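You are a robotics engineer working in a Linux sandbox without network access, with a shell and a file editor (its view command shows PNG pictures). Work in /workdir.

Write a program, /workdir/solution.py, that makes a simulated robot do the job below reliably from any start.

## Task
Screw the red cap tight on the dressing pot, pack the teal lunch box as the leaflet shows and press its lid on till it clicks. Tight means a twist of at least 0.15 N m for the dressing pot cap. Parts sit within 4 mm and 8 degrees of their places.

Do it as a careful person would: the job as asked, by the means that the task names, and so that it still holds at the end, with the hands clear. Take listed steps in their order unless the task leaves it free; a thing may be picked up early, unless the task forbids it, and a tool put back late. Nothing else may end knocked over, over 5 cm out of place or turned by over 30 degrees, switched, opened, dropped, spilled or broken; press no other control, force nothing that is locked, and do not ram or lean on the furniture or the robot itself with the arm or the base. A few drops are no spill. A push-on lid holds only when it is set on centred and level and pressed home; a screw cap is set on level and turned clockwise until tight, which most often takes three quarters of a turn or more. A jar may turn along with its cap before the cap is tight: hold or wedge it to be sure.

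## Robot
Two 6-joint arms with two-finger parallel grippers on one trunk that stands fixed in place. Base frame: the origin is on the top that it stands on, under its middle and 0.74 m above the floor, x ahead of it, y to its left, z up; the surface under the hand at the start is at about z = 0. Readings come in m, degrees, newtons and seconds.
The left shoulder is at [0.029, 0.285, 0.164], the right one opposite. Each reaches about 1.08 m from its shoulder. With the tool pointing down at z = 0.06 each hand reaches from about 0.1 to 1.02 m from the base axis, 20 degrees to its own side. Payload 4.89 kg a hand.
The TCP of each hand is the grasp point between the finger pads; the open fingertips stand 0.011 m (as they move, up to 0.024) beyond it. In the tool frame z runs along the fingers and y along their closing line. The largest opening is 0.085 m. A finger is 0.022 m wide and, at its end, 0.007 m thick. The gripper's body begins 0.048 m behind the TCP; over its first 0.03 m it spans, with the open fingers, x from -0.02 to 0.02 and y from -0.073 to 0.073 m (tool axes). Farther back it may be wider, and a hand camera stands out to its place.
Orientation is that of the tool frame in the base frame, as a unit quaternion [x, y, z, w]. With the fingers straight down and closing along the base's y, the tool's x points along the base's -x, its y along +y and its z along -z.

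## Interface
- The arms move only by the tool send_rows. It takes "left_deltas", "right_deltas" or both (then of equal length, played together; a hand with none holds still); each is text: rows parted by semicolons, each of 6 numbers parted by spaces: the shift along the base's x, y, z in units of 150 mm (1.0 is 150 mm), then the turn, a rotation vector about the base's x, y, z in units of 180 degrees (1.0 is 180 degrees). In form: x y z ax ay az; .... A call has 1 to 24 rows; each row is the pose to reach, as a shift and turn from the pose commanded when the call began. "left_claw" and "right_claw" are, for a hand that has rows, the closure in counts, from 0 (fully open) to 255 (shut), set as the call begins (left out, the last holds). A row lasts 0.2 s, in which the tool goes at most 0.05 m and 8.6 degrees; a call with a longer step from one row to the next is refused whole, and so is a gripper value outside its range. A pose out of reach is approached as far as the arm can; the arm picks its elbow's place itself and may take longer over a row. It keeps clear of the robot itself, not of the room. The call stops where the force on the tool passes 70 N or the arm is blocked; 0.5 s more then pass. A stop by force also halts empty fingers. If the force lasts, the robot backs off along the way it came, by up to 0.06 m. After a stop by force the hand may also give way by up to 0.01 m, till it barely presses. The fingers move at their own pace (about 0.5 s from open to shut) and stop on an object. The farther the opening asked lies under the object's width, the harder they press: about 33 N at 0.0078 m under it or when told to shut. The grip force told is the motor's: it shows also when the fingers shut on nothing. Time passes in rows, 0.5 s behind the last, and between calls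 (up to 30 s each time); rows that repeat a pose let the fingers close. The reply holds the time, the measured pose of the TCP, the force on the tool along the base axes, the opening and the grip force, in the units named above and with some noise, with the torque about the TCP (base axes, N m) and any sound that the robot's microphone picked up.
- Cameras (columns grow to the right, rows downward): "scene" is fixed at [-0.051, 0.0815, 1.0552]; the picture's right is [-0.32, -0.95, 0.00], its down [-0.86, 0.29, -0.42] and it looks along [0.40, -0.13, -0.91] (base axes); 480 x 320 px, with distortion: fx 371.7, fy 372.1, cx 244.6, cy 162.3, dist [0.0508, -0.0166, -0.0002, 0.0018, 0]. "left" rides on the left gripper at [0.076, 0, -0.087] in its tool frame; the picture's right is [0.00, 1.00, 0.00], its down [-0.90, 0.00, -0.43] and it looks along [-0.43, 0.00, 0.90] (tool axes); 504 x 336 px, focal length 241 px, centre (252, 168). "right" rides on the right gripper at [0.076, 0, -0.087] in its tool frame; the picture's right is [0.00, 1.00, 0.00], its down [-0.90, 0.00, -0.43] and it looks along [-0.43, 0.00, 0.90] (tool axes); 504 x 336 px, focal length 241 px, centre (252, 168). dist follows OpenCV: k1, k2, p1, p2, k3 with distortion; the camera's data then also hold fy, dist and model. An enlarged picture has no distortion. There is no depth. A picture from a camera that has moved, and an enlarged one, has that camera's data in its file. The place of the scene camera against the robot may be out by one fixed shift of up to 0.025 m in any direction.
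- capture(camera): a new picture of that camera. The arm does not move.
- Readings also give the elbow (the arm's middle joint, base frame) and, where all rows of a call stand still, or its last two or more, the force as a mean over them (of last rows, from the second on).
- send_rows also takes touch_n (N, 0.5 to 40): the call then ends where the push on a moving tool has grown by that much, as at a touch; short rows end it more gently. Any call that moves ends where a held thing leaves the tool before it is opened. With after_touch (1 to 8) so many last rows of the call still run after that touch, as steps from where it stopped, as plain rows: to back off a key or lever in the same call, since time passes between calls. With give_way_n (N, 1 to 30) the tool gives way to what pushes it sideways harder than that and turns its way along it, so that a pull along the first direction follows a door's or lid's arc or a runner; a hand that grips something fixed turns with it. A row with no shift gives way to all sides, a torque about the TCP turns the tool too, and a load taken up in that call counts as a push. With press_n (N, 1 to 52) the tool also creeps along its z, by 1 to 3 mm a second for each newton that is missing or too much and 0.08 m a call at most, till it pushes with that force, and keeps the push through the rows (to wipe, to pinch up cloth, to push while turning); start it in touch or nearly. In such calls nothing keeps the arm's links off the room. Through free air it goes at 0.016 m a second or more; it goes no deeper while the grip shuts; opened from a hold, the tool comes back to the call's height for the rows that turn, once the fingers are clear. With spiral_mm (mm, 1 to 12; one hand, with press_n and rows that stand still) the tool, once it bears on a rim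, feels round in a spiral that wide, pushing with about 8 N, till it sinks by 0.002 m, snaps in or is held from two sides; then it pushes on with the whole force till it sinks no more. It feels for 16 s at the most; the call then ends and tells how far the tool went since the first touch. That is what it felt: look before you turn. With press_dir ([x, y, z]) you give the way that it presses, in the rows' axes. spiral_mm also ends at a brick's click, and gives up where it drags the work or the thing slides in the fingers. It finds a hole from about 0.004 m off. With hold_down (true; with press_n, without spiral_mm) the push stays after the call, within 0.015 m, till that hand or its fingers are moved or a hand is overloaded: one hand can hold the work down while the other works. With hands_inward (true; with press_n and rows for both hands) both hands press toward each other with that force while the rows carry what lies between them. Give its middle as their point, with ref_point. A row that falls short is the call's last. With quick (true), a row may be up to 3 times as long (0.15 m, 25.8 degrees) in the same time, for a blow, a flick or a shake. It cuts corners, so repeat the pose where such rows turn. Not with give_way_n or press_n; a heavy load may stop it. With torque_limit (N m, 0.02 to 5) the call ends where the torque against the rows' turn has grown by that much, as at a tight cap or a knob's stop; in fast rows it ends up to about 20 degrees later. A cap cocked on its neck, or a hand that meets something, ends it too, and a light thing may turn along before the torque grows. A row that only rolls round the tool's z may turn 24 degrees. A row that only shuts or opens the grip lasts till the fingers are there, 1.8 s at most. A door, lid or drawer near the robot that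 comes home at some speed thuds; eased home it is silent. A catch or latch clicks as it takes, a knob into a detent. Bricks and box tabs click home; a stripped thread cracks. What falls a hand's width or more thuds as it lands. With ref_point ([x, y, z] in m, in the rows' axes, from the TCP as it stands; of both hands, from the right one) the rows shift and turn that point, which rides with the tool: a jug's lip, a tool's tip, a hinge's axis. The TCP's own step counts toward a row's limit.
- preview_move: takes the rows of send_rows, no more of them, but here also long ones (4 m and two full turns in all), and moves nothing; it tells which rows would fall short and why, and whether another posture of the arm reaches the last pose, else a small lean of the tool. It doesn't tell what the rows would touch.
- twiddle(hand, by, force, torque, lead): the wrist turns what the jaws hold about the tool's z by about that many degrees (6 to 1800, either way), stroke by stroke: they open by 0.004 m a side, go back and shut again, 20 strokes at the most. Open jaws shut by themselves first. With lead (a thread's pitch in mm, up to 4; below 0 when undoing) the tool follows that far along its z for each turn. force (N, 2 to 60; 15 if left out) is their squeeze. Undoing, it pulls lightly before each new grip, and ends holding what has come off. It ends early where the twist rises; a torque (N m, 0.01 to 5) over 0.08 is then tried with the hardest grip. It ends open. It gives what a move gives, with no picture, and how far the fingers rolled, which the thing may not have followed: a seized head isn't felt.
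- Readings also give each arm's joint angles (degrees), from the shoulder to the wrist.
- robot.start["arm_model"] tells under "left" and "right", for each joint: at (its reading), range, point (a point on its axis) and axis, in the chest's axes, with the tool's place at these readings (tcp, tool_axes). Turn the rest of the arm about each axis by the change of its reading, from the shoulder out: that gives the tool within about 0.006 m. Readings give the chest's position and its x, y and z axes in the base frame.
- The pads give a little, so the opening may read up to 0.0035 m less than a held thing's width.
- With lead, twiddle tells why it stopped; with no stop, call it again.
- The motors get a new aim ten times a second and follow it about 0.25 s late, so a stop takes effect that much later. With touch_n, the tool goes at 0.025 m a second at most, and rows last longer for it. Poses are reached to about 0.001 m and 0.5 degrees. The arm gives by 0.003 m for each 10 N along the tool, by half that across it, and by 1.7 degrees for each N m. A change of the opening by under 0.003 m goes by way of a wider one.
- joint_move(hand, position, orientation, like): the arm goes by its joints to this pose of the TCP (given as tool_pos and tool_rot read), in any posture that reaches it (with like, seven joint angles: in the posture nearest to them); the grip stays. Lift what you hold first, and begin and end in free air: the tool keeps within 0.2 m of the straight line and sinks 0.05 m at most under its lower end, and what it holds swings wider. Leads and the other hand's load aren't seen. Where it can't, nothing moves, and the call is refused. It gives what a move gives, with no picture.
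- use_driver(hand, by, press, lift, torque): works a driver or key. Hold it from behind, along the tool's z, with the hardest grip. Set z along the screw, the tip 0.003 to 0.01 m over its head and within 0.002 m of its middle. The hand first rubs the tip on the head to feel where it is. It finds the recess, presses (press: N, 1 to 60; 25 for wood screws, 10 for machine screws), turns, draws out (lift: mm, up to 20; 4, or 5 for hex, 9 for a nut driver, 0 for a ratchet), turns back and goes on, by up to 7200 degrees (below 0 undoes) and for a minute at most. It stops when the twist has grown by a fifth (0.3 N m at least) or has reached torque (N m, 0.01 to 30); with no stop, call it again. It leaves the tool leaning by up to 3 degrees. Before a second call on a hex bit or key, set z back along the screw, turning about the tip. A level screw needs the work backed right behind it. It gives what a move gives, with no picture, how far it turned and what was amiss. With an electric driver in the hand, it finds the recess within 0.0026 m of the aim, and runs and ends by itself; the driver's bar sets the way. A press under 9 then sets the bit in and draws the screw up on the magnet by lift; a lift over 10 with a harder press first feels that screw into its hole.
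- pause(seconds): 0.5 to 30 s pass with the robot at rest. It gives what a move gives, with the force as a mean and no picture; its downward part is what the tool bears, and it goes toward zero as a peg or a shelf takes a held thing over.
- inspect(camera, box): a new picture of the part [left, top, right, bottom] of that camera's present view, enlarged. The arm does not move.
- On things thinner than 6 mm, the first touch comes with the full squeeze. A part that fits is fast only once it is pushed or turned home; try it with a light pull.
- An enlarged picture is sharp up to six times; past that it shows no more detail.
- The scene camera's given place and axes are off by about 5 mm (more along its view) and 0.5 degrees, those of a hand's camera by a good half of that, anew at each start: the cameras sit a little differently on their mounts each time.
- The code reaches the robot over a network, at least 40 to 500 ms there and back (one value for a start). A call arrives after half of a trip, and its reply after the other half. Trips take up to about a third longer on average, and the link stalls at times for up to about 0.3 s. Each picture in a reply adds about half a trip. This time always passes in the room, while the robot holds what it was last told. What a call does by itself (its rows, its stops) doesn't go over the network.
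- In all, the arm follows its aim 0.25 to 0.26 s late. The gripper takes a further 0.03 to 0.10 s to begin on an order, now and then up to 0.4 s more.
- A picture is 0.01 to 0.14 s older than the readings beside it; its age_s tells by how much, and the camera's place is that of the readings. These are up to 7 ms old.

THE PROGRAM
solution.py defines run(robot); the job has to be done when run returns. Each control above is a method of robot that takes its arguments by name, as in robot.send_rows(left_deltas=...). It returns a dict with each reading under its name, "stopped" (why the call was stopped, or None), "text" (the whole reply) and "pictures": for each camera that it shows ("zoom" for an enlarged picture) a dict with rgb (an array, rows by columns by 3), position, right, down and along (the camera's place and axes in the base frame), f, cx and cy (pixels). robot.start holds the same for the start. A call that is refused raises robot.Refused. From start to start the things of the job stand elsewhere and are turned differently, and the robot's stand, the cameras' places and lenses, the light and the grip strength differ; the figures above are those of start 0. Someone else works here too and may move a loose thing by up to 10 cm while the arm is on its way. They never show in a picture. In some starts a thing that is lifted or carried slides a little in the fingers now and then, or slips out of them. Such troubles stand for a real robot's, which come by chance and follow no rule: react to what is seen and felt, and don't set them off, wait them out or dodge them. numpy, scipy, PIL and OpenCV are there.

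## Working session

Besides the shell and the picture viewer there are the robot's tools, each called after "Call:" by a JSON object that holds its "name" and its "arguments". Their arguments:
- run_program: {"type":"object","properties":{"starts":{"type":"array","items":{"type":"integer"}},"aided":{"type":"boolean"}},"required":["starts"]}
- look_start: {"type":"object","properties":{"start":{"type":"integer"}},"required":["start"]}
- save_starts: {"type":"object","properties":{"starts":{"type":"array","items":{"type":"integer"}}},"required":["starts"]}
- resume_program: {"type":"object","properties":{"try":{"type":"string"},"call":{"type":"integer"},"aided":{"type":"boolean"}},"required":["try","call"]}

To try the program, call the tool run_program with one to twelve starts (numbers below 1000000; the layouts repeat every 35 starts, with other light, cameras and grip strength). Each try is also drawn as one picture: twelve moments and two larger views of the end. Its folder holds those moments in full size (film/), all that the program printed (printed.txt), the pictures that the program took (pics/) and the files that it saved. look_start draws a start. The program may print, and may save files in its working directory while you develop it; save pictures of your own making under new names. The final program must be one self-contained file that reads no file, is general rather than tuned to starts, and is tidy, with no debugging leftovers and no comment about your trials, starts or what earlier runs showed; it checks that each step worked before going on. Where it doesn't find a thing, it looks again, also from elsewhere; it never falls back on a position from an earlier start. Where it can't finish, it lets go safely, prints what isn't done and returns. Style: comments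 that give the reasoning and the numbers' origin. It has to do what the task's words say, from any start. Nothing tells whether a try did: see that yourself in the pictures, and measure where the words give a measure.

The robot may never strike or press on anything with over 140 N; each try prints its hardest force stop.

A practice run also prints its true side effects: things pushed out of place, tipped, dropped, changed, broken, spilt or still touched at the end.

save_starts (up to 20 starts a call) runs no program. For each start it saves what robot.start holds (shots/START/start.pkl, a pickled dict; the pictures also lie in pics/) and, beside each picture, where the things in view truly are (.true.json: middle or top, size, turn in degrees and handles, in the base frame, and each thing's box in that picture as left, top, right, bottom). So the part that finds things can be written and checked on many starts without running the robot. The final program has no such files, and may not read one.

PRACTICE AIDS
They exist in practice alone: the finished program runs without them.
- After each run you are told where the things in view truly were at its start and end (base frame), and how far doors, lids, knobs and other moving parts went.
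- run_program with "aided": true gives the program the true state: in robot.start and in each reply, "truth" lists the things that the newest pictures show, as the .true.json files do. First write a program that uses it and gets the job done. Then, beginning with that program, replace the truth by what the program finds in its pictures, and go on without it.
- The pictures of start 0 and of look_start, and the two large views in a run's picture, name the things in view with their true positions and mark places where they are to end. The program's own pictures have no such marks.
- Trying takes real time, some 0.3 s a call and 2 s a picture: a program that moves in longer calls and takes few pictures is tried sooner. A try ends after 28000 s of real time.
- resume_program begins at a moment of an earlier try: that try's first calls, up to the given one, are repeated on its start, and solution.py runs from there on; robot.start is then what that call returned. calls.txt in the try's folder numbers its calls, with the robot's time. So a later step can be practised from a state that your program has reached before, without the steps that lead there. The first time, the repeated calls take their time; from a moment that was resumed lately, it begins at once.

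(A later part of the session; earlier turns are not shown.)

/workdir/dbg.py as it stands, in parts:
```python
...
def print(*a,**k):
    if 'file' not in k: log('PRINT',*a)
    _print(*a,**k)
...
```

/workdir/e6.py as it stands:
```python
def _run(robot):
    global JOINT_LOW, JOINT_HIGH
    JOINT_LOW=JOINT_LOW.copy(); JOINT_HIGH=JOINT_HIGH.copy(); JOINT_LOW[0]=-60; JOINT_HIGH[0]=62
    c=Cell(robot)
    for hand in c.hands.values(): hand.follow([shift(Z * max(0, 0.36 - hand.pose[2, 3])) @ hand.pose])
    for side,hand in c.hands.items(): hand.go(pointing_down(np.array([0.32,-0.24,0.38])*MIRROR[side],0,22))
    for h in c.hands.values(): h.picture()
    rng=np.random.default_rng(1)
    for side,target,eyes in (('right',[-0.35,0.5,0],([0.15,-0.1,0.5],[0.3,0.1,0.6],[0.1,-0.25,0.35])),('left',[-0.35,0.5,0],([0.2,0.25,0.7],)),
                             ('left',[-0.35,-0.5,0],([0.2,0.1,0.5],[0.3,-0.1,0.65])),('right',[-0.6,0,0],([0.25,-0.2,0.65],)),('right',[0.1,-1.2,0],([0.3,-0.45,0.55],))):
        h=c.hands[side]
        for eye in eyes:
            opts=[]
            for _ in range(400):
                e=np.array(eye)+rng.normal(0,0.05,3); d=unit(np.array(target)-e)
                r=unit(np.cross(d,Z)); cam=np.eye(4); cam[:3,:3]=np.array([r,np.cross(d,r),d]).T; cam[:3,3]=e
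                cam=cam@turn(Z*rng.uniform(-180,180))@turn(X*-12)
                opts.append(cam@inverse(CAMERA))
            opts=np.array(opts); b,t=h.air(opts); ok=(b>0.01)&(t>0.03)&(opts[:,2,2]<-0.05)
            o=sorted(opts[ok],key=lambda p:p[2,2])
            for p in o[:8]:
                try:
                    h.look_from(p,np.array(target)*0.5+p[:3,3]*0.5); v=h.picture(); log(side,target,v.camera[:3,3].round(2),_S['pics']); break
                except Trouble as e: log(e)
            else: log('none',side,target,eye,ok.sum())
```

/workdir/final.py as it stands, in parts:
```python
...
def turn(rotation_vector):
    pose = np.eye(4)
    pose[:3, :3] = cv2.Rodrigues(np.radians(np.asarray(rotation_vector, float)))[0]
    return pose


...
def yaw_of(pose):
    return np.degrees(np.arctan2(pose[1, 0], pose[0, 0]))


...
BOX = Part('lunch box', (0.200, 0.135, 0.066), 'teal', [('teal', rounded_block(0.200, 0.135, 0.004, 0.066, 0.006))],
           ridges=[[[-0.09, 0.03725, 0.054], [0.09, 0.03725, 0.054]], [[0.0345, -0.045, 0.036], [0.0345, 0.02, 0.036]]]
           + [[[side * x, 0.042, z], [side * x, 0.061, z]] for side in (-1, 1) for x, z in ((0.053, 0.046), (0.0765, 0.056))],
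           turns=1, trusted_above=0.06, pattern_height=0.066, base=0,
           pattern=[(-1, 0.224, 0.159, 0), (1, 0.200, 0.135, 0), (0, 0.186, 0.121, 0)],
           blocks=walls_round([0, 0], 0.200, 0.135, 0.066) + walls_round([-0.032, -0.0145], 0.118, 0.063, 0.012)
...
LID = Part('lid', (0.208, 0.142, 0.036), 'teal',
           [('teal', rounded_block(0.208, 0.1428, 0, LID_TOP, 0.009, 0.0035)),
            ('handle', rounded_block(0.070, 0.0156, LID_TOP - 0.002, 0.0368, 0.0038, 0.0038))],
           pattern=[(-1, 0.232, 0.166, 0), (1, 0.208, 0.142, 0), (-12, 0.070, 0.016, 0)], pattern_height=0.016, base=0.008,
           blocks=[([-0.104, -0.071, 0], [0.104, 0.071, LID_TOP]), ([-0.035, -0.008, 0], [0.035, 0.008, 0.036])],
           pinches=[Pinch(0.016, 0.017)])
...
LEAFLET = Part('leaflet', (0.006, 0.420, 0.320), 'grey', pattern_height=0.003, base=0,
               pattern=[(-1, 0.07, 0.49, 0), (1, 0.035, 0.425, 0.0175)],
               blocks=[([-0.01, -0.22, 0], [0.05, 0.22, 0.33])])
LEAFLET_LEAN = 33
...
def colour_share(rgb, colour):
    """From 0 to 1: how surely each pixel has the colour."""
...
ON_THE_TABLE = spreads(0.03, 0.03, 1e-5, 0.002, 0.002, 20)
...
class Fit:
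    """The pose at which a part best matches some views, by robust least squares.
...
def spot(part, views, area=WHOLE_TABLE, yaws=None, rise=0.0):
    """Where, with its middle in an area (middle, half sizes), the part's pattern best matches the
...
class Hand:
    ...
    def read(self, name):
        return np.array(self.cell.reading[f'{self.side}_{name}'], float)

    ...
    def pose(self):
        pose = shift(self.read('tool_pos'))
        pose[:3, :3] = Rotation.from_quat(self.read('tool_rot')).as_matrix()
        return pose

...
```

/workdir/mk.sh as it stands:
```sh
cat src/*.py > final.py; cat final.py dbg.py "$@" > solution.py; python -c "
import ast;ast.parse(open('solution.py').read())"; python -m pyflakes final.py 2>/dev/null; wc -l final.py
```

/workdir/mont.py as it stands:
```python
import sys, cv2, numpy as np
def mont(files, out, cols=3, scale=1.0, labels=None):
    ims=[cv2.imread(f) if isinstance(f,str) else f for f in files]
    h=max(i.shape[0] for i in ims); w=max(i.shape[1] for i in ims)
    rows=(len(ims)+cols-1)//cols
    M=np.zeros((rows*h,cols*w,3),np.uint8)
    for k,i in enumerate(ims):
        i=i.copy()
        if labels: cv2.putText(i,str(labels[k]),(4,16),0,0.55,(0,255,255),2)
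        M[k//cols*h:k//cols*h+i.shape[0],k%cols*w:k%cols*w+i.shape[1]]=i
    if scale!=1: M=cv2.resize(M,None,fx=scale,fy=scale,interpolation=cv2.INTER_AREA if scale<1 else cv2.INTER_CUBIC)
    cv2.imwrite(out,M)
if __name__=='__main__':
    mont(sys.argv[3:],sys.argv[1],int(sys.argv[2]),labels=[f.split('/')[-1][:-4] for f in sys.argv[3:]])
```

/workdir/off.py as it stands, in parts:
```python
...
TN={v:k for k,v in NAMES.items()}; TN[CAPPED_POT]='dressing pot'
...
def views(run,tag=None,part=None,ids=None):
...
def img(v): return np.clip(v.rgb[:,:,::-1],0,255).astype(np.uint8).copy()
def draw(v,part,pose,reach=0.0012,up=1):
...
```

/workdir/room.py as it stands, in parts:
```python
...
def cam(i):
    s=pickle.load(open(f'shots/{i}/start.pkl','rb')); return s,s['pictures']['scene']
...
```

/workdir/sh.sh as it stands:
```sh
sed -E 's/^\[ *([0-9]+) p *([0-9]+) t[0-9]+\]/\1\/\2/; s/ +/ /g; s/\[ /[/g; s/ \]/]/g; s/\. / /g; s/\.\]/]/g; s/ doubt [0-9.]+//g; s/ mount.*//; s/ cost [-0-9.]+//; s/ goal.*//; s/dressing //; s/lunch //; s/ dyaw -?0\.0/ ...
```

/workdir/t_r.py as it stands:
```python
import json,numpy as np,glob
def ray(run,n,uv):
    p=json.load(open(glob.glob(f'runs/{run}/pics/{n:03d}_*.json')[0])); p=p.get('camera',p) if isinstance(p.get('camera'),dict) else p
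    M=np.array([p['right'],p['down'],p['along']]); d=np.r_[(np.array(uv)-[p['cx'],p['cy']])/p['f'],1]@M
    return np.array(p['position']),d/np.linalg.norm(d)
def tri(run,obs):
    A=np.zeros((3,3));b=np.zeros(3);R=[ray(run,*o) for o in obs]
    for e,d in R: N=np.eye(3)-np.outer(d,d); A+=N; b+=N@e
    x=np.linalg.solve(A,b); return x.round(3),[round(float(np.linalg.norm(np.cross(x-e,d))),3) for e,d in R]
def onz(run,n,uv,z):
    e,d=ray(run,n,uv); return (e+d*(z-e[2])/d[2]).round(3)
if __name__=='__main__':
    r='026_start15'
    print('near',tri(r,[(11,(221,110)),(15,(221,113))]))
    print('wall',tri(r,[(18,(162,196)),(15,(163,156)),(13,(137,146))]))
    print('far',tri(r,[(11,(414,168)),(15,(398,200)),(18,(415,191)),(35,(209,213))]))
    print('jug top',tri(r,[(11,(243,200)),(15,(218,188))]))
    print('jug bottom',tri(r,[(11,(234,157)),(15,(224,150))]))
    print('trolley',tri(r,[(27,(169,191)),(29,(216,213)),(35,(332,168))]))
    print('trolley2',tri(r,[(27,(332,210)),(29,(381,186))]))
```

View /workdir/v/a.png

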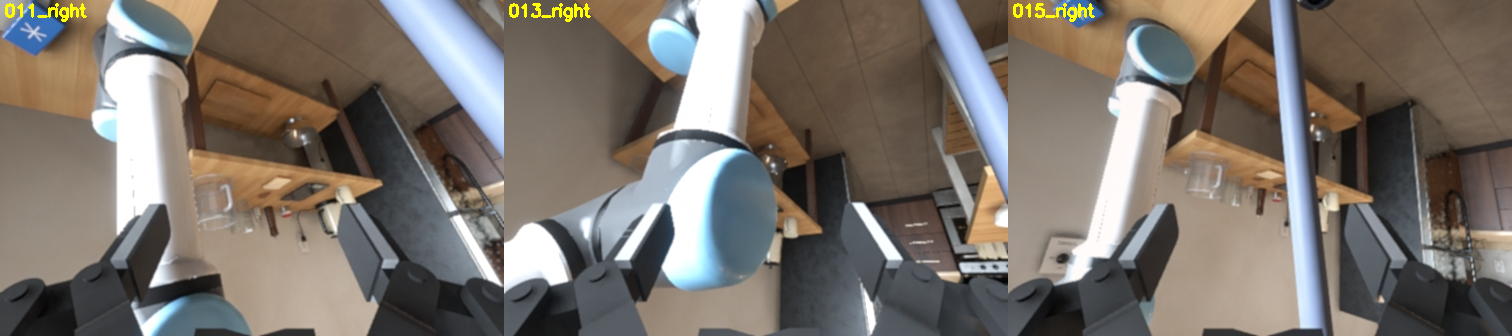

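```bash
cd /workdir; python - <<'EOF'
from t_r import *
import cv2
from mont import mont
r='026_start18'
print('near',tri(r,[(11,(193,148)),(15,(189,128))]))
print('wall',tri(r,[(15,(156,161)),(13,(109,157))]))
print('far',tri(r,[(11,(383,183)),(15,(364,200)),(13,(319,229))]))
print('jug',tri(r,[(11,(213,222)),(15,(198,193))]))
print('knob',onz(r,15,(54,258),0.4),onz('026_start15',15,(52,268),0.4),ray(r,15,(54,258)),ray('026_start15',15,(52,268)))
ims=[]
for i in (14,1,21,7):
    ims.append(cv2.resize(cv2.imread(glob.glob(f'shots/{i}/pics/*scene.png')[0]),None,fx=1.5,fy=1.5))
mont(ims,'v/a.png',2,labels=(14,1,21,7))
EOF
```

```text
near (array([-0.156,  0.601,  0.099]), [0.003, 0.003])
wall (array([-0.195,  1.15 ,  0.09 ]), [0.007, 0.007])
far (array([-1.271,  0.556,  0.142]), [0.006, 0.002, 0.005])
jug (array([-0.342,  0.857,  0.266]), [0.006, 0.006])
knob [ 0.125 -0.881  0.4  ] [ 0.126 -0.736  0.4  ] (array([ 0.1154, -0.1803,  0.4728]), array([-0.01314896,  0.99455995,  0.10333256])) (array([ 0.1167, -0.1803,  0.4732]), array([-0.01736615,  0.99128045,  0.13061962]))
```

View /workdir/v/a.png

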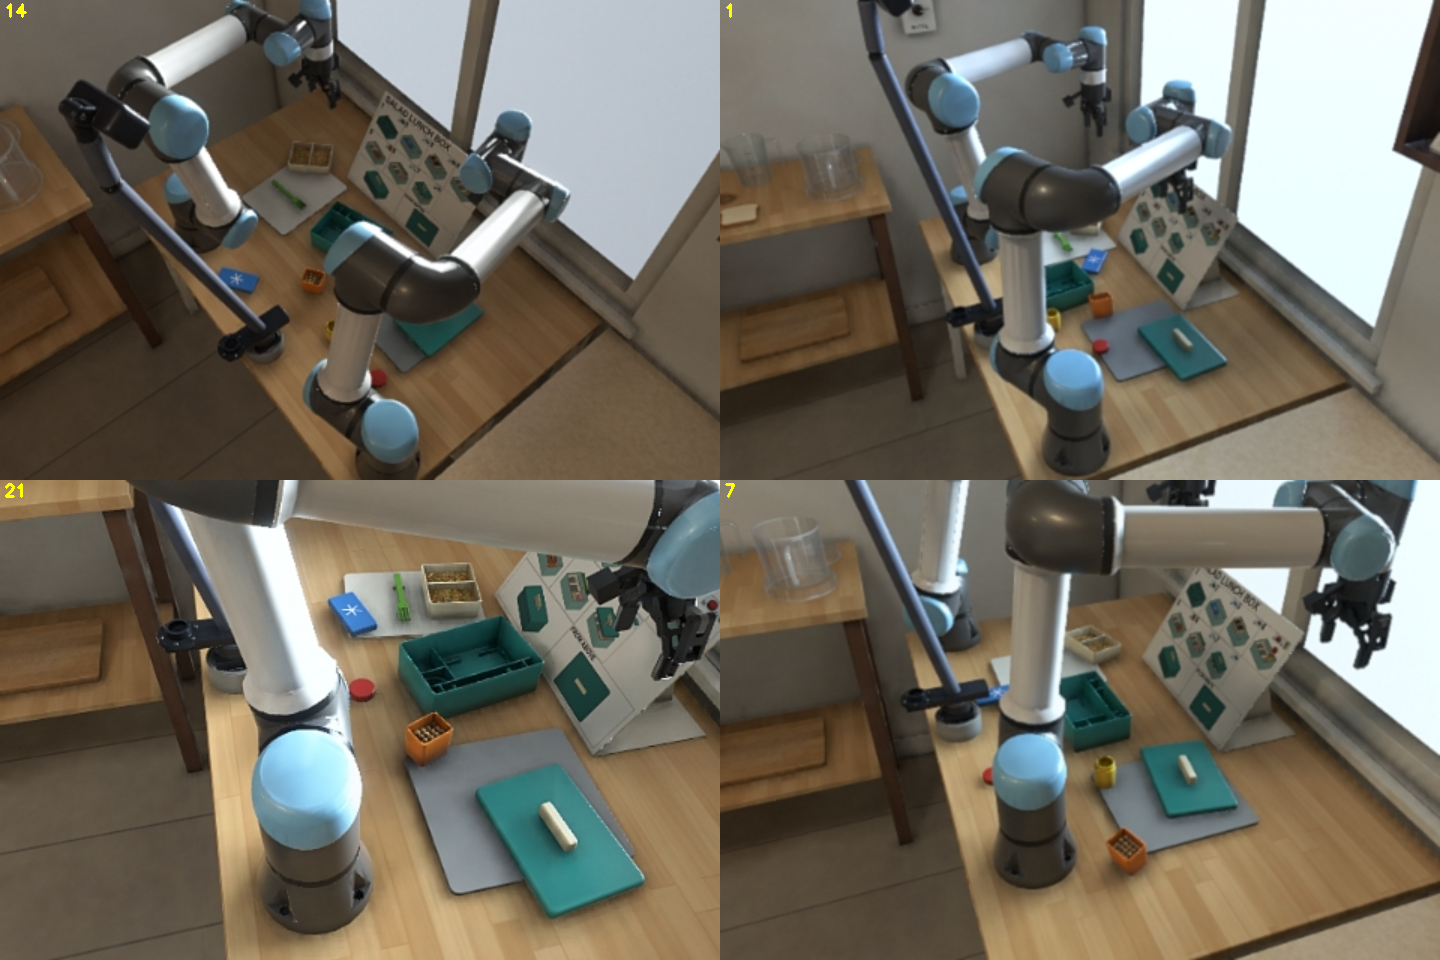

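```bash
cd /workdir; python - <<'EOF'
from room import *
import glob
print('floor/wall 14',onz(14,(100/1.5,335/1.5),-0.74), 'start1', onz(1,((935-720)/1.5,345/1.5),-0.74), 'start7',onz(7,((915-720)/1.5,(755-480)/1.5),-0.74))
p=cam(1)[1]
for uv in ((1395,150),(1440,170),(1425,0)): 
    d=ray(p,((uv[0]-720)/1.5,uv[1]/1.5)); print(uv,[ (p['position']+d*(x-p['position'][0])/d[0]).round(2) for x in (0.45,0.6,0.78)])
d=ray(p,((918-720)/1.5,12/1.5)); print('knob',[(p['position']+d*(y-p['position'][1])/d[1]).round(2) for y in (0.9,1.0,1.1)])
ims=[]
for i in (3,13,18,22):
    ims.append(cv2.resize(cv2.imread(glob.glob(f'shots/{i}/pics/*scene.png')[0]),None,fx=1.5,fy=1.5))
mont(ims,'v/a.png',2,labels=(3,13,18,22))
EOF
```

```text
floor/wall 14 [-0.369  0.802 -0.74 ] start1 [-0.041  0.907 -0.74 ] start7 [-0.098  0.902 -0.74 ]
(1395, 150) [array([ 0.45, -0.68,  0.74]), array([ 0.6 , -0.56,  0.66]), array([ 0.78, -0.41,  0.57])]
(1440, 170) [array([ 0.45, -0.76,  0.74]), array([ 0.6 , -0.65,  0.67]), array([ 0.78, -0.52,  0.57])]
(1425, 0) [array([ 0.45, -0.66,  0.94]), array([ 0.6 , -0.54,  0.9 ]), array([ 0.78, -0.38,  0.85])]
knob [array([0.08, 0.9 , 0.63]), array([0.1 , 1.  , 0.61]), array([0.11, 1.1 , 0.58])]
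```

View /workdir/v/a.png

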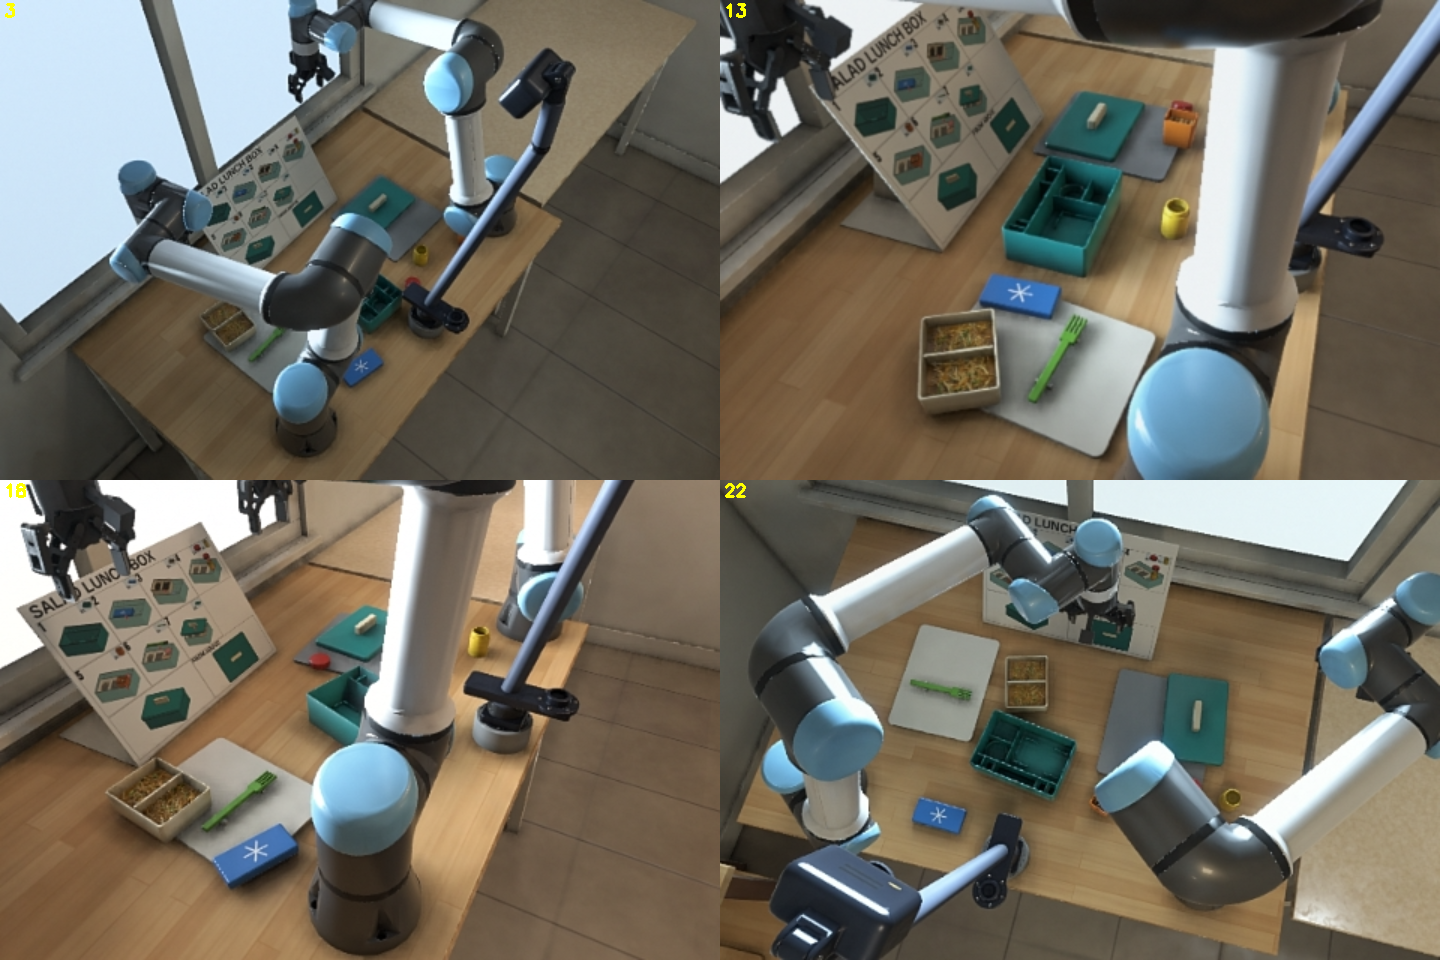

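```bash
cd /workdir; python - <<'EOF'
s=open('e6.py').read()
a=s.index("(('right',[-0.35,0.5,0]"); b=s.index(":\n        h=c.hands[side]")
s=s[:a]+"(('right',[0.6,-1.0,0.62],([0.3,-0.3,0.6],[0.15,-0.6,0.6],[0.4,-0.1,0.7])),('left',[0.3,0.85,0.3],([0.3,0.1,0.6],[0.45,0.3,0.55],[0.2,-0.1,0.5])))"+s[b:]
s=s.replace("(opts[:,2,2]<-0.05)","(opts[:,2,2]<0.25)")
open('e7.py','w').write(s)
EOF
sh mk.sh e7.py
```

```text
1984 final.py
```

Call:
{"name": "run_program", "arguments": {"starts": [15], "aided": true}}

```text
start 15: the program ran to its end; ended at 33 s after 18 calls; force stops 0; side effects: none; picture: runs/027_start15/film.png
truly, at the start (base frame, m): teal lunch box middle [0.208, -0.101, 0.033], turned -3.0 degrees; ice brick middle [0.22, 0.241, 0.015], turned 26.0 degrees; salad tub middle [0.496, 0.209, 0.027], turned -120.0 degrees; chickpea tub middle [0.409, -0.09, 0.028], turned -105.0 degrees; dressing pot middle [0.334, -0.221, 0.032], turned 13.0 degrees; lunch fork middle [0.332, 0.15, 0.02], turned -90.0 degrees; dressing pot cap middle [0.143, -0.224, 0.007], turned 134.0 degrees; lunch box lid middle [0.407, -0.469, 0.026], turned 76.0 degrees; lunch box leaflet middle [0.606, -0.1, 0.133], turned -90.0 degrees; white lunch box board middle [0.356, 0.15, 0.008], turned -90.0 degrees; grey lunch box board middle [0.359, -0.361, 0.004], turned -89.0 degrees
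truly, at the end (base frame, m): teal lunch box middle [0.208, -0.101, 0.033], turned -3.0 degrees; ice brick middle [0.22, 0.241, 0.015], turned 26.0 degrees; salad tub middle [0.496, 0.209, 0.027], turned -120.0 degrees; dressing pot middle [0.334, -0.221, 0.032], turned 13.0 degrees; lunch fork middle [0.332, 0.15, 0.02], turned -90.0 degrees; dressing pot cap middle [0.143, -0.224, 0.007], turned 134.0 degrees; lunch box lid middle [0.407, -0.469, 0.026], turned 76.0 degrees
real 42 cpu 2 calls 18 pics 7
```

```bash
cd /workdir; cat runs/027_start15/log.txt; python mont.py v/a.png 3 $(ls runs/027_start15/pics/*.png | tail -6)
```

```text
[  9 p  3 t15] right [0.6, -1.0, 0.62] [ 0.32 -0.42  0.75] 3
[ 12 p  4 t23] right [0.6, -1.0, 0.62] [ 0.25 -0.59  0.67] 4
[ 12 p  4 t23] none right [0.6, -1.0, 0.62] [0.4, -0.1, 0.7] 0
[ 14 p  5 t27] left [0.3, 0.85, 0.3] [0.34 0.2  0.7 ] 5
[ 16 p  6 t29] left [0.3, 0.85, 0.3] [0.42 0.34 0.62] 6
[ 18 p  7 t33] left [0.3, 0.85, 0.3] [0.2 0.  0.5] 7
```

View /workdir/v/a.png

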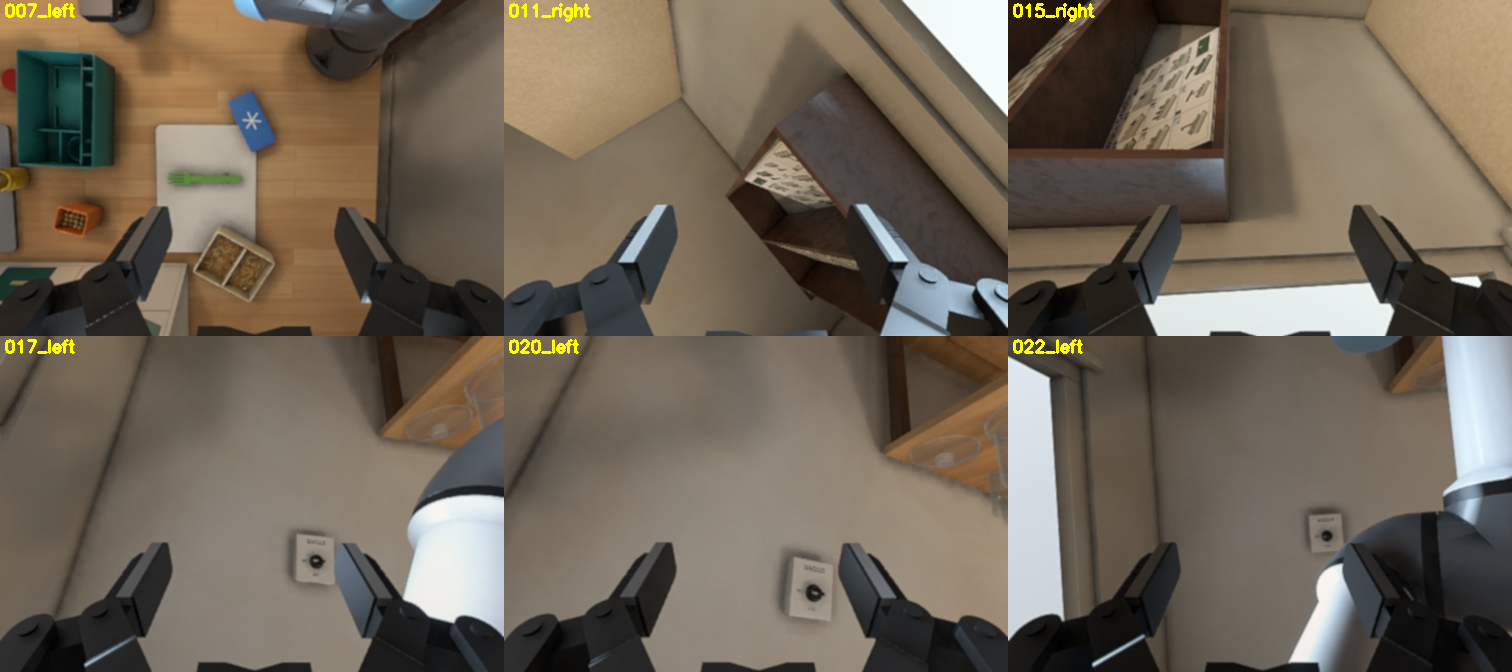

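```bash
cd /workdir; python - <<'EOF'
from t_r import *
r='027_start15'
print('knob',tri(r,[(17,(317,226)),(20,(311,257)),(22,(319,200))]))
print('side wall corner',tri(r,[(17,(381,98)),(20,(380,117)),(22,(383,55))]))
print('shelf front bottom',tri(r,[(11,(273,129)),(15,(221,154))]))
print('shelf back bottom',tri(r,[(11,(343,73)),(15,(220,221))]))
print('table left edge',onz(r,7,(379,150),0))
EOF
```

```text
knob (array([0.1  , 0.853, 0.608]), [0.001, 0.001, 0.001])
side wall corner (array([-0.158,  0.886,  0.125]), [0.003, 0.001, 0.003])
shelf front bottom (array([ 0.551, -0.853,  0.69 ]), [0.007, 0.007])
shelf back bottom (array([ 0.759, -0.833,  0.692]), [0.003, 0.003])
table left edge [0.275 0.498 0.   ]
```

```bash
cd /workdir; grep -n "PRINT" runs/025_start7/log.txt | cut -c1-100; cat runs/025_start7/log.txt | sh sh.sh 200 | awk '/salad tub (left|right)/{f=1} f' | head -12;  cat runs/025_start7/log.txt | sh sh.sh 220 | awk '/pick fork/{f=1} f' | head -32
```

```text
56:[250 p 76 t444] PRINT Setback: the fingers shut to 0 mm instead of 4 mm.
83:[347 p107 t613] PRINT Setback: the chickpea tub slipped out of the fingers.
105:[424 p129 t735] PRINT Setback: the fork does not sit in its place.
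109:[439 p137 t756] PRINT Setback: no hand can take the fork where it lies.
132:[511 p157 t894] PRINT The lunch box is packed and shut.
238/75 pick salad tub left lean 0 open 0.028 tool yaw 21
249/76 feel False off [0.5 -0.3 -0.4] [0.3 0 0.3] last fit salad tub at [396 216 27] err [-69.4 -4.8 7] tilt 6.4/0 dyaw 5.5 sh [1]
250/76 ! the fingers shut to 0 mm instead of 4 mm.
258/80 ex box at [281 -67 33] err [0.2 0.1 -0] tilt 0.0/0 dyaw 0.5 sh [0.94 0.89]
264/84 ex salad tub at [465 221 20] err [-0.5 0.4 0] tilt 0.0/0 dyaw 0.1 sh [1 0.96]
264/84 pick salad tub left lean 0 open 0.028 tool yaw -165
271/85 feel False off [-0.3 -1.1 -0.4] [-0.4 0.1 0.1] last fit salad tub at [465 220 20] err [-0.4 -0.7 0] tilt 0.0/0 dyaw 0.1 sh [0.93]
273/85 pick grip 0.004 18.1
277/86 in hand salad tub at [265 -35 102] err [0.4 1.1 0.5] tilt 0.6/0 dyaw 0.2 moved [0 0.5 3.8] [-0.4 -0.3 0.2] sh [0.89] [82]
278/87 sight_box at [281 -66 33] err [0 0.5 -0] tilt 0.0/0 dyaw 0.4
286/87 feel True off [-0.5 0.1 1.5] [-0 -0.3 -0]
286/87 release salad tub [-0 -0.2 1.5]
389/124 pick fork left lean 0 open 0.036 tool yaw 89
399/125 feel False off [0.1 -0.2 0.4] [-0.2 -0.1 0.3] last fit fork at [233 168 20] err [-0.4 0 0] tilt 0.0/0 dyaw 0.2 sh [0.52]
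401/125 pick grip 0.0121 20.4
404/126 in hand fork at [332 -63 98] err [-1 -0.5 6] tilt 4.0/0 dyaw -0.8 moved [0.6 1 -6] [-0.1 4 0] sh [0.66, 0.76] [103]
405/127 sight_box at [280 -66 33] err [-1.2 0.5 -0] tilt 0.0/0 dyaw -0.8
412/127 feel False off [0.2 -0.3 -0] [0.1 -0.2 -0.3]
412/127 release fork [0.3 0.2 28]
420/129 look_into_box fork at [333 -62 50] err [1 1 -0] tilt 0.0/0 dyaw 0.1 sh [0.73 0.86] misfit [1.3 0.2]
423/129 feel True off [0.2 -1.1 10.8] [-0.2 -0.2 0.1]
423/129 touch_top left lean 0 high 2.8
424/129 ! the fork does not sit in its place.
432/133 ex box at [281 -66 33] err [0.5 0.5 -0] tilt 0.0/0 dyaw -179.4 sh [0.92 0.88]
439/137 ex fork at [333 -63 51] err [0.2 0.3 0.9] tilt 29.9/0 sh [0.85 0.84]
439/137 relocate fork
439/137 ! no hand can take the fork where it lies.
446/141 ex box at [282 -66 33] err [1.1 0.9 -0] tilt 0.0/0 dyaw -179.3 sh [0.82 0.96]
453/145 ex fork at [332 -62 53] err [-0.7 0.6 3.3] tilt 1.2/0 dyaw 0.4 sh [0.85 0.94]
453/145 coax fork at [332 -62 53] err [-0.7 0.6 3.3] tilt 1.2/0 dyaw 0.4 [-0.0005 -0.0012 0.0033]
457/145 feel True off [-0.2 0.5 4.5] [0.4 -0.4 -0.4]
457/145 touch_top right lean 1 high -0.2
458/145 r {'press_n': 4} [333.3 -62.6 77.7] j6 -58.5 F [1.0, -1.1, 3.7] T [-0.02, -0.02, 0.01] 0.0 []
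465/147 look_into_box fork at [334 -63 50] err [-0.4 0.4 -0] tilt 0.0/0 dyaw 0.4 sh [0.82 0.67] misfit [1.6 0.3]
469/147 feel True off [-0.3 0.9 8.6] [0.2 0 0.2]
469/147 touch_top right lean 0 high 0.6
475/149 look_into_box salad tub at [267 -35 39] err [0.1 0.9 -1.1] tilt 0.2/0 dyaw -0.4 sh [1 0.79] misfit [1.3 0.3] | capped pot at [298 -132 33] err [-0.1 -0 1.4] tilt 0.4/0 sh [1 0.7] n [41 33] misfit [1.9 0.4] | chic
481/153 ex lid at [404 -331 26] err [0.5 -0.2 -0] tilt 0.0/0 sh [0.8 0.94]
481/153 pick lid right lean 0 open 0.040 tool yaw 82
489/154 feel False off [1 -0.6 -1] [0.2 -0.2 0] last fit lid at [405 -331 26] err [0.6 0.5 -0] tilt 0.0/0 dyaw -0.3 sh [0.83]
491/154 pick grip 0.0161 20.3
493/155 in hand lid at [284 -66 107] err [0 1.2 -1] tilt 0.2/0 dyaw 0.5 moved [-1 -0.1 0.6] [-0.1 0.4 -0.1] sh [0.74, 0.9] [104]
499/155 feel True off [-0.4 -0.7 14.8] [0.5 0.2 -0]
500/155 r {'press_n': 10, 'spiral_mm': 4} [281.6 -67 97.5] j6 -54.0 F [0.8, -1.8, 5.5] T [0.04, -0.02, 0.02] 0.0161 []
```

```bash
cd /workdir; head -8 runs/025_start12/log.txt | cut -c1-200; cat off.py | head -50; cat t_spot.py | head -30
```

```text
[ 19 p  9 t44] PRINT Setback: the pictures of the box do not agree.
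[ 38 p 18 t95] PRINT Setback: the pictures of the box do not agree.
[ 57 p 27 t147] calibrate right at [384. -48.  33.] err [0.1 0.  0. ] tilt 0.0/0 dyaw 0.4 [0.92, 0.53] mount [-1.5 -3.5  3.4] [0.07 0.09 0.04]
[ 67 p 32 t168] calibrate left at [384. -48.  33.] err [0.4 0.2 0. ] tilt 0.0/0 dyaw 0.2 [0.91, 0.51] mount [ 2.1 -0.5  5.7] [-0.02  0.12  0.04]
[ 73 p 36 t177] examine lid at [ 396. -314.   26.] err [-0.3  0.7 -0. ] tilt 0.0/0 dyaw 0.0 sh [0.83 0.88] n [186 161] doubt 0.5
[ 79 p 40 t188] examine ice brick at [229. 176.  16.] err [-0.2  0.   0. ] tilt 0.0/0 dyaw -0.3 sh [0.55 0.89] n [120 120] doubt 0.4
[ 85 p 44 t200] examine salad tub at [407. 171.  28.] err [ 0.7 -0.   0. ] tilt 0.0/0 dyaw -0.4 sh [0.95 1.  ] n [119 119] doubt 0.4
[ 91 p 48 t209] examine fork at [325. 206.  20.] err [-0.1  0.9  0. ] tilt 0.0/0 dyaw -0.4 sh [0.7  0.76] n [135 127] doubt 1.8
import glob,pickle,sys,time
exec(''.join(open(f).read() for f in sorted(glob.glob('/workdir/src/*.py'))))
from mont import mont
np.set_printoptions(linewidth=250,suppress=True)
NAMES={'teal lunch box':BOX,'ice brick':ICE,'salad tub':SALAD,'chickpea tub':CHICKPEAS,'dressing pot':POT,'lunch fork':FORK,'dressing pot cap':CAP,'lunch box lid':LID}
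TN={v:k for k,v in NAMES.items()}; TN[CAPPED_POT]='dressing pot'
BYNAME={p.name:p for p in list(NAMES.values())+[CAPPED_POT,LEAFLET,*BOARDS]}
class Fake: pass
def setpose(c,side,T,op):
    c.reading[side+'_tool_pos']=T[:3,3]; c.reading[side+'_tool_rot']=Rotation.from_matrix(T[:3,:3]).as_quat(); c.reading[side+'_opening']=op
def load(f):
    d=pickle.load(open(f,'rb')); c=Fake(); c.reading={}; c.table=Table(); c.hands={s:Hand(c,s) for s in('left','right')}
    for l in d['log']:
        h=c.hands[l['hand']]; setpose(c,h.side,l['pose'],l['opening']); setpose(c,h.other.side,l['other'],l.get('other_opening',0.085)); l['view']=View(h,l['pic'])
        if 'mount' in l: h.mount=l['mount']
    return c,d['log'],d.get('truth')
def views(run,tag=None,part=None,ids=None):
    d=pickle.load(open(f'/workdir/runs/{run}/views.pkl' if '/' not in run else run+'/views.pkl','rb')); H={}
    for s,m in d['mounts'].items(): H[s]=Fake(); H[s].mount=m
    out=[]
    for r in d['views']:
        if (ids and r['id']+1 not in ids) or (tag and r['tag']!=tag) or (part and r['part']!=part.name): continue
        v=View.__new__(View); v.__dict__.update(r); v.hand=H[r['side']]; v.things={BYNAME[k]:t for k,t in r['things'].items()}
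        v.raw=cv2.imdecode(r['png'],1); v.rgb=cv2.GaussianBlur(v.raw.astype(np.float32),(0,0),0.6)*r['gains']; v.rgb=v.rgb.clip(0,255*r['gains'].min()); out.append(v)
    return out
def tpose(t):
    p=NAMES[t['name']]; T=shift(t['centre'])@turn(Z*t['yaw'])
    if t['tilt']>60: T=T@turn(X*90)
    return T@shift(-p.middle)
def img(v): return np.clip(v.rgb[:,:,::-1],0,255).astype(np.uint8).copy()
def draw(v,part,pose,reach=0.0012,up=1):
    im=img(v)
    if up>1: im=cv2.resize(im,None,fx=up,fy=up,interpolation=cv2.INTER_CUBIC)
    def dot(p,c): cv2.circle(im,(int(((p[0]+.5)*up-.5)*16),int(((p[1]+.5)*up-.5)*16)),14,c,-1,cv2.LINE_AA,4)
    al=[p for _,p,_ in outline_points(v,part,pose)]+[np.linspace(a,b,2+int(np.linalg.norm(b-a)/0.006)) for a,b in part.ridges]
    P=apply(pose,np.vstack(al))
    for p,s in zip(v.project(P).clip(-1e3,2e3),v.shows(P)&~v.crosses(v.things.keys()-{part},P)): dot(p,(255,0,255) if s else (255,255,255))
    pts,pl,_=find_edges(v,part,pose,reach)
    if len(pts):
        m=(pl*apply(inverse(v.camera),apply(pose,pts))).sum(1)
        for p,e in zip(v.project(apply(pose,pts)),m): dot(p,(0,0,0) if abs(e)<max(1,0.0008/v.pixel_size(pose[:3,3])) else (0,0,255))
    return im
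STARTS=(0,1,2,4,6,7,8,11,13,15,17,20)
def recal(V):
    """recompute the mounts from the last calibration views"""
    out={}
    for side in('right','left'):
        W=[v for v in V if v.tag=='calibrate' and v.side==side][-5:]; W=W[1:]; h=W[0].hand; t=W[-1].truth['teal lunch box']
        h.mount=np.eye(4); f=Fit(BOX,W,tpose(t),ON_THE_TABLE,hand=h); out[side]=(f,W,h)
    return out
exec(open('off.py').read())
np.set_printoptions(linewidth=250,suppress=True)
import re
TR={};cur=None
for line in open('v/starts.txt'):
    if line[0]!=' ': cur=TR.setdefault(int(line.split()[0]),{})
    else:
        m=re.match(r'\s+(.*?) (\[.*?\]) (\[.*?\]) (\S+) (\S+)',line); cur[m[1].strip()]=(eval(m[2]),float(m[4]))
N=dict(NAMES); N.update({'grey lunch box b':BOARDS[0],'white lunch box':BOARDS[1],'lunch box leafle':LEAFLET})
R={}
for i in STARTS:
    c,L,tr=load(f'data/c{i}.pkl'); vs=[l['view'] for l in L if l['name']=='survey']; t0=time.time()
    blocks=[]
    for n,p in sorted(N.items(),key=lambda x:(x[1] is not LEAFLET,x[1] is not LID)):
        if p is LEAFLET: f=spot(p,vs,([0.5,0],[0.1,0.25]),yaws=np.arange(-6,7,2)); blocks=[(LEAFLET,f[0][1]@turn(Y*LEAFLET_LEAN))]
        elif p in BOARDS: f=spot(p,vs,([0.33,-0.3 if p is BOARDS[0] else 0.3],[0.2,0.25]),blocks,np.arange(-15,16,3))
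        else: f=spot(p,vs,covers=blocks+([(LID,lid)] if p is BOX else []))
        if p is LID: lid=shift(Z*0.008)@f[0][1]
        t=TR[i].get(n) or next(((v['centre'],v['yaw']) for k,v in tr.items() if k.startswith(n)),None)
        ctr=np.array(t[0][:2])-([0.096,0] if p is LEAFLET else 0); per=360/p.turns if p.turns else 1e-6
        dy=(yaw_of(f[0][1])-t[1]-(90 if p is LEAFLET or p in BOARDS else 0)+per/2)%per-per/2
        R.setdefault(p.name,[]).append(f"{np.linalg.norm(f[0][1][:2,3]-ctr)*1000:.0f}/{dy:.0f}({f[0][0]:.2f},{f[1][0]:.2f})")
print(time.time()-t0)
for k,v in R.items(): print(k[:8].ljust(8),' '.join(v))
```

```bash
cd /workdir; export OMP_NUM_THREADS=1 OPENBLAS_NUM_THREADS=1; cat > t_s2.py <<'EOF'
exec(open('off.py').read())
import sys
for run in sys.argv[1:]:
    V=views(run,ids=[1,2,3,4]); tr=views(run,ids=[40])[0].truth
    for v in V: v.things={}
    lf=spot(LEAFLET, V, ([0.5, 0], [0.1, 0.25]), np.arange(-6, 7, 2))[0][1] @ turn(Y * LEAFLET_LEAN)
    for v in V: v.things[LEAFLET]=lf
    out=run[4:]+f' foot {lf[:2,3].round(3)}'
    for p in (LID,BOX):
        f=spot(p,V); t=np.array(tr[TN[p]]['centre'][:2]); o=np.array(tr[TN[LID if p is BOX else BOX]]['centre'][:2])
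        out+=f' {p.name[-3:]} '+' '.join(f"{s:.2f}{'*' if np.linalg.norm(P[:2,3]-t)<0.03 else 'o' if np.linalg.norm(P[:2,3]-o)<0.06 else ''}" for s,P in f)
        if p is LID:
            for v in V: v.things[LID]=f[0][1]
    print(out)
    if len(sys.argv)==2: mont([img(v) for v in V],'v/a.png',2)
EOF
python t_s2.py 025_start{6,7,8,11,15,16,17} 023_start{0,2,3,4} 024_start{1,5,9,13,14}; python t_s2.py 025_start12
```

```text
start6 foot [0.512 0.   ] lid 0.87* 0.35 0.33 box 0.69* 0.41 0.40
start7 foot [ 0.512 -0.062] lid 0.89* 0.34 0.34 box 0.68* 0.43 0.38
start8 foot [ 0.507 -0.045] lid 0.88* 0.35 0.34 box 0.70* 0.40o 0.30
start11 foot [ 0.528 -0.022] lid 0.87* 0.35 0.33 box 0.50* 0.29 0.27
start15 foot [ 0.512 -0.1  ] lid 0.77* 0.36 0.29 box 0.66* 0.32 0.25
start16 foot [ 0.518 -0.05 ] lid 0.89* 0.35 0.34 box 0.59* 0.35 0.28
start17 foot [0.515 0.125] lid 0.83* 0.36 0.34 box 0.55* 0.31 0.28
start0 foot [ 0.465 -0.008] lid 0.88* 0.35 0.35 box 0.66* 0.41 0.39
start2 foot [0.512 0.075] lid 0.82* 0.35 0.34 box 0.62* 0.47 0.42
start3 foot [0.47 0.03] lid 0.88* 0.35 0.35 box 0.61* 0.29 0.26
start4 foot [ 0.478 -0.07 ] lid 0.91* 0.36 0.33 box 0.56* 0.32o 0.26
start1 foot [0.512 0.1  ] lid 0.84* 0.35 0.31 box 0.71* 0.27 0.26
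start5 foot [0.512 0.012] lid 0.89* 0.36 0.35 box 0.60* 0.24 0.24
start9 foot [ 0.51  -0.042] lid 0.81* 0.36 0.29 box 0.65* 0.39 0.33
start13 foot [ 0.512 -0.062] lid 0.88* 0.35 0.35 box 0.72* 0.42 0.41
start14 foot [0.522 0.108] lid 0.77* 0.33 0.29 box 0.57* 0.32 0.32o
start12 foot [ 0.525 -0.058] lid 0.88* 0.34 0.34 box 0.63* 0.34 0.32
```

View /workdir/v/a.png

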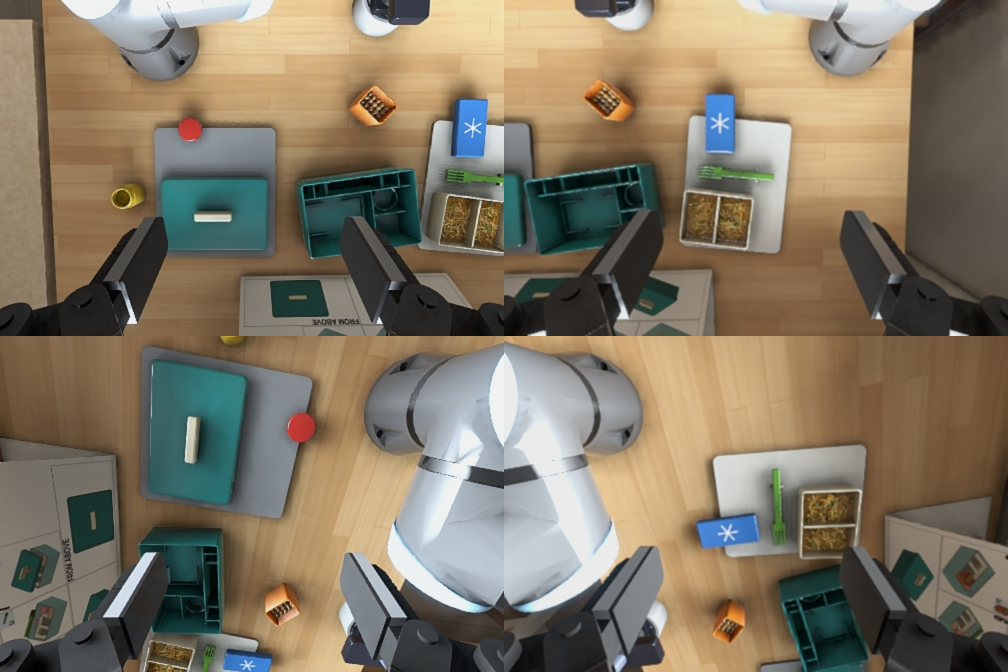

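```bash
cd /workdir; export OMP_NUM_THREADS=1 OPENBLAS_NUM_THREADS=1; cat > t_s3.py <<'EOF'
exec(open('off.py').read())
V=views('025_start12',ids=[5,6,7,8,9]); h=V[0].hand; h.mount=np.eye(4)
box=V[0].things[BOX]; print(box[:3,3],yaw_of(box),V[0].things[LID][:3,3])
f=spot(BOX,[V[0]],(box[:2,3],[0.13,0.13])); print([(round(s,2),P[:2,3].round(3),round(yaw_of(P))) for s,P in f])
for yaw in(0,180):
    h.mount=np.eye(4); F=Fit(BOX,V[1:],f[0][1]@turn(Z*yaw),ON_THE_TABLE,hand=h); print(F.shares,F.pose[:3,3],yaw_of(F.pose))
m=colour_share(V[0].rgb,'teal')
mont([draw(V[0],BOX,f[0][1]),cv2.cvtColor((m*255).astype(np.uint8),cv2.COLOR_GRAY2BGR),draw(V[1],BOX,F.pose)],'v/a.png',3)
EOF
python t_s3.py
```

```text
[ 0.3875 -0.325   0.    ] 90.0 [ 0.4    -0.3125  0.008 ]
[(np.float32(0.42), array([ 0.395, -0.32 ]), 90), (np.float32(0.25), array([ 0.27 , -0.308]), 90), (np.float32(0.25), array([ 0.395, -0.245]), 90)]
[0.         0.         0.03759398 0.21311475] [ 0.39420631 -0.32331058 -0.00000002] 89.83959726053533
[0.13173653 0.19796954 0.         0.13017751] [ 0.38956662 -0.32551459 -0.        ] -90.02735015836
```

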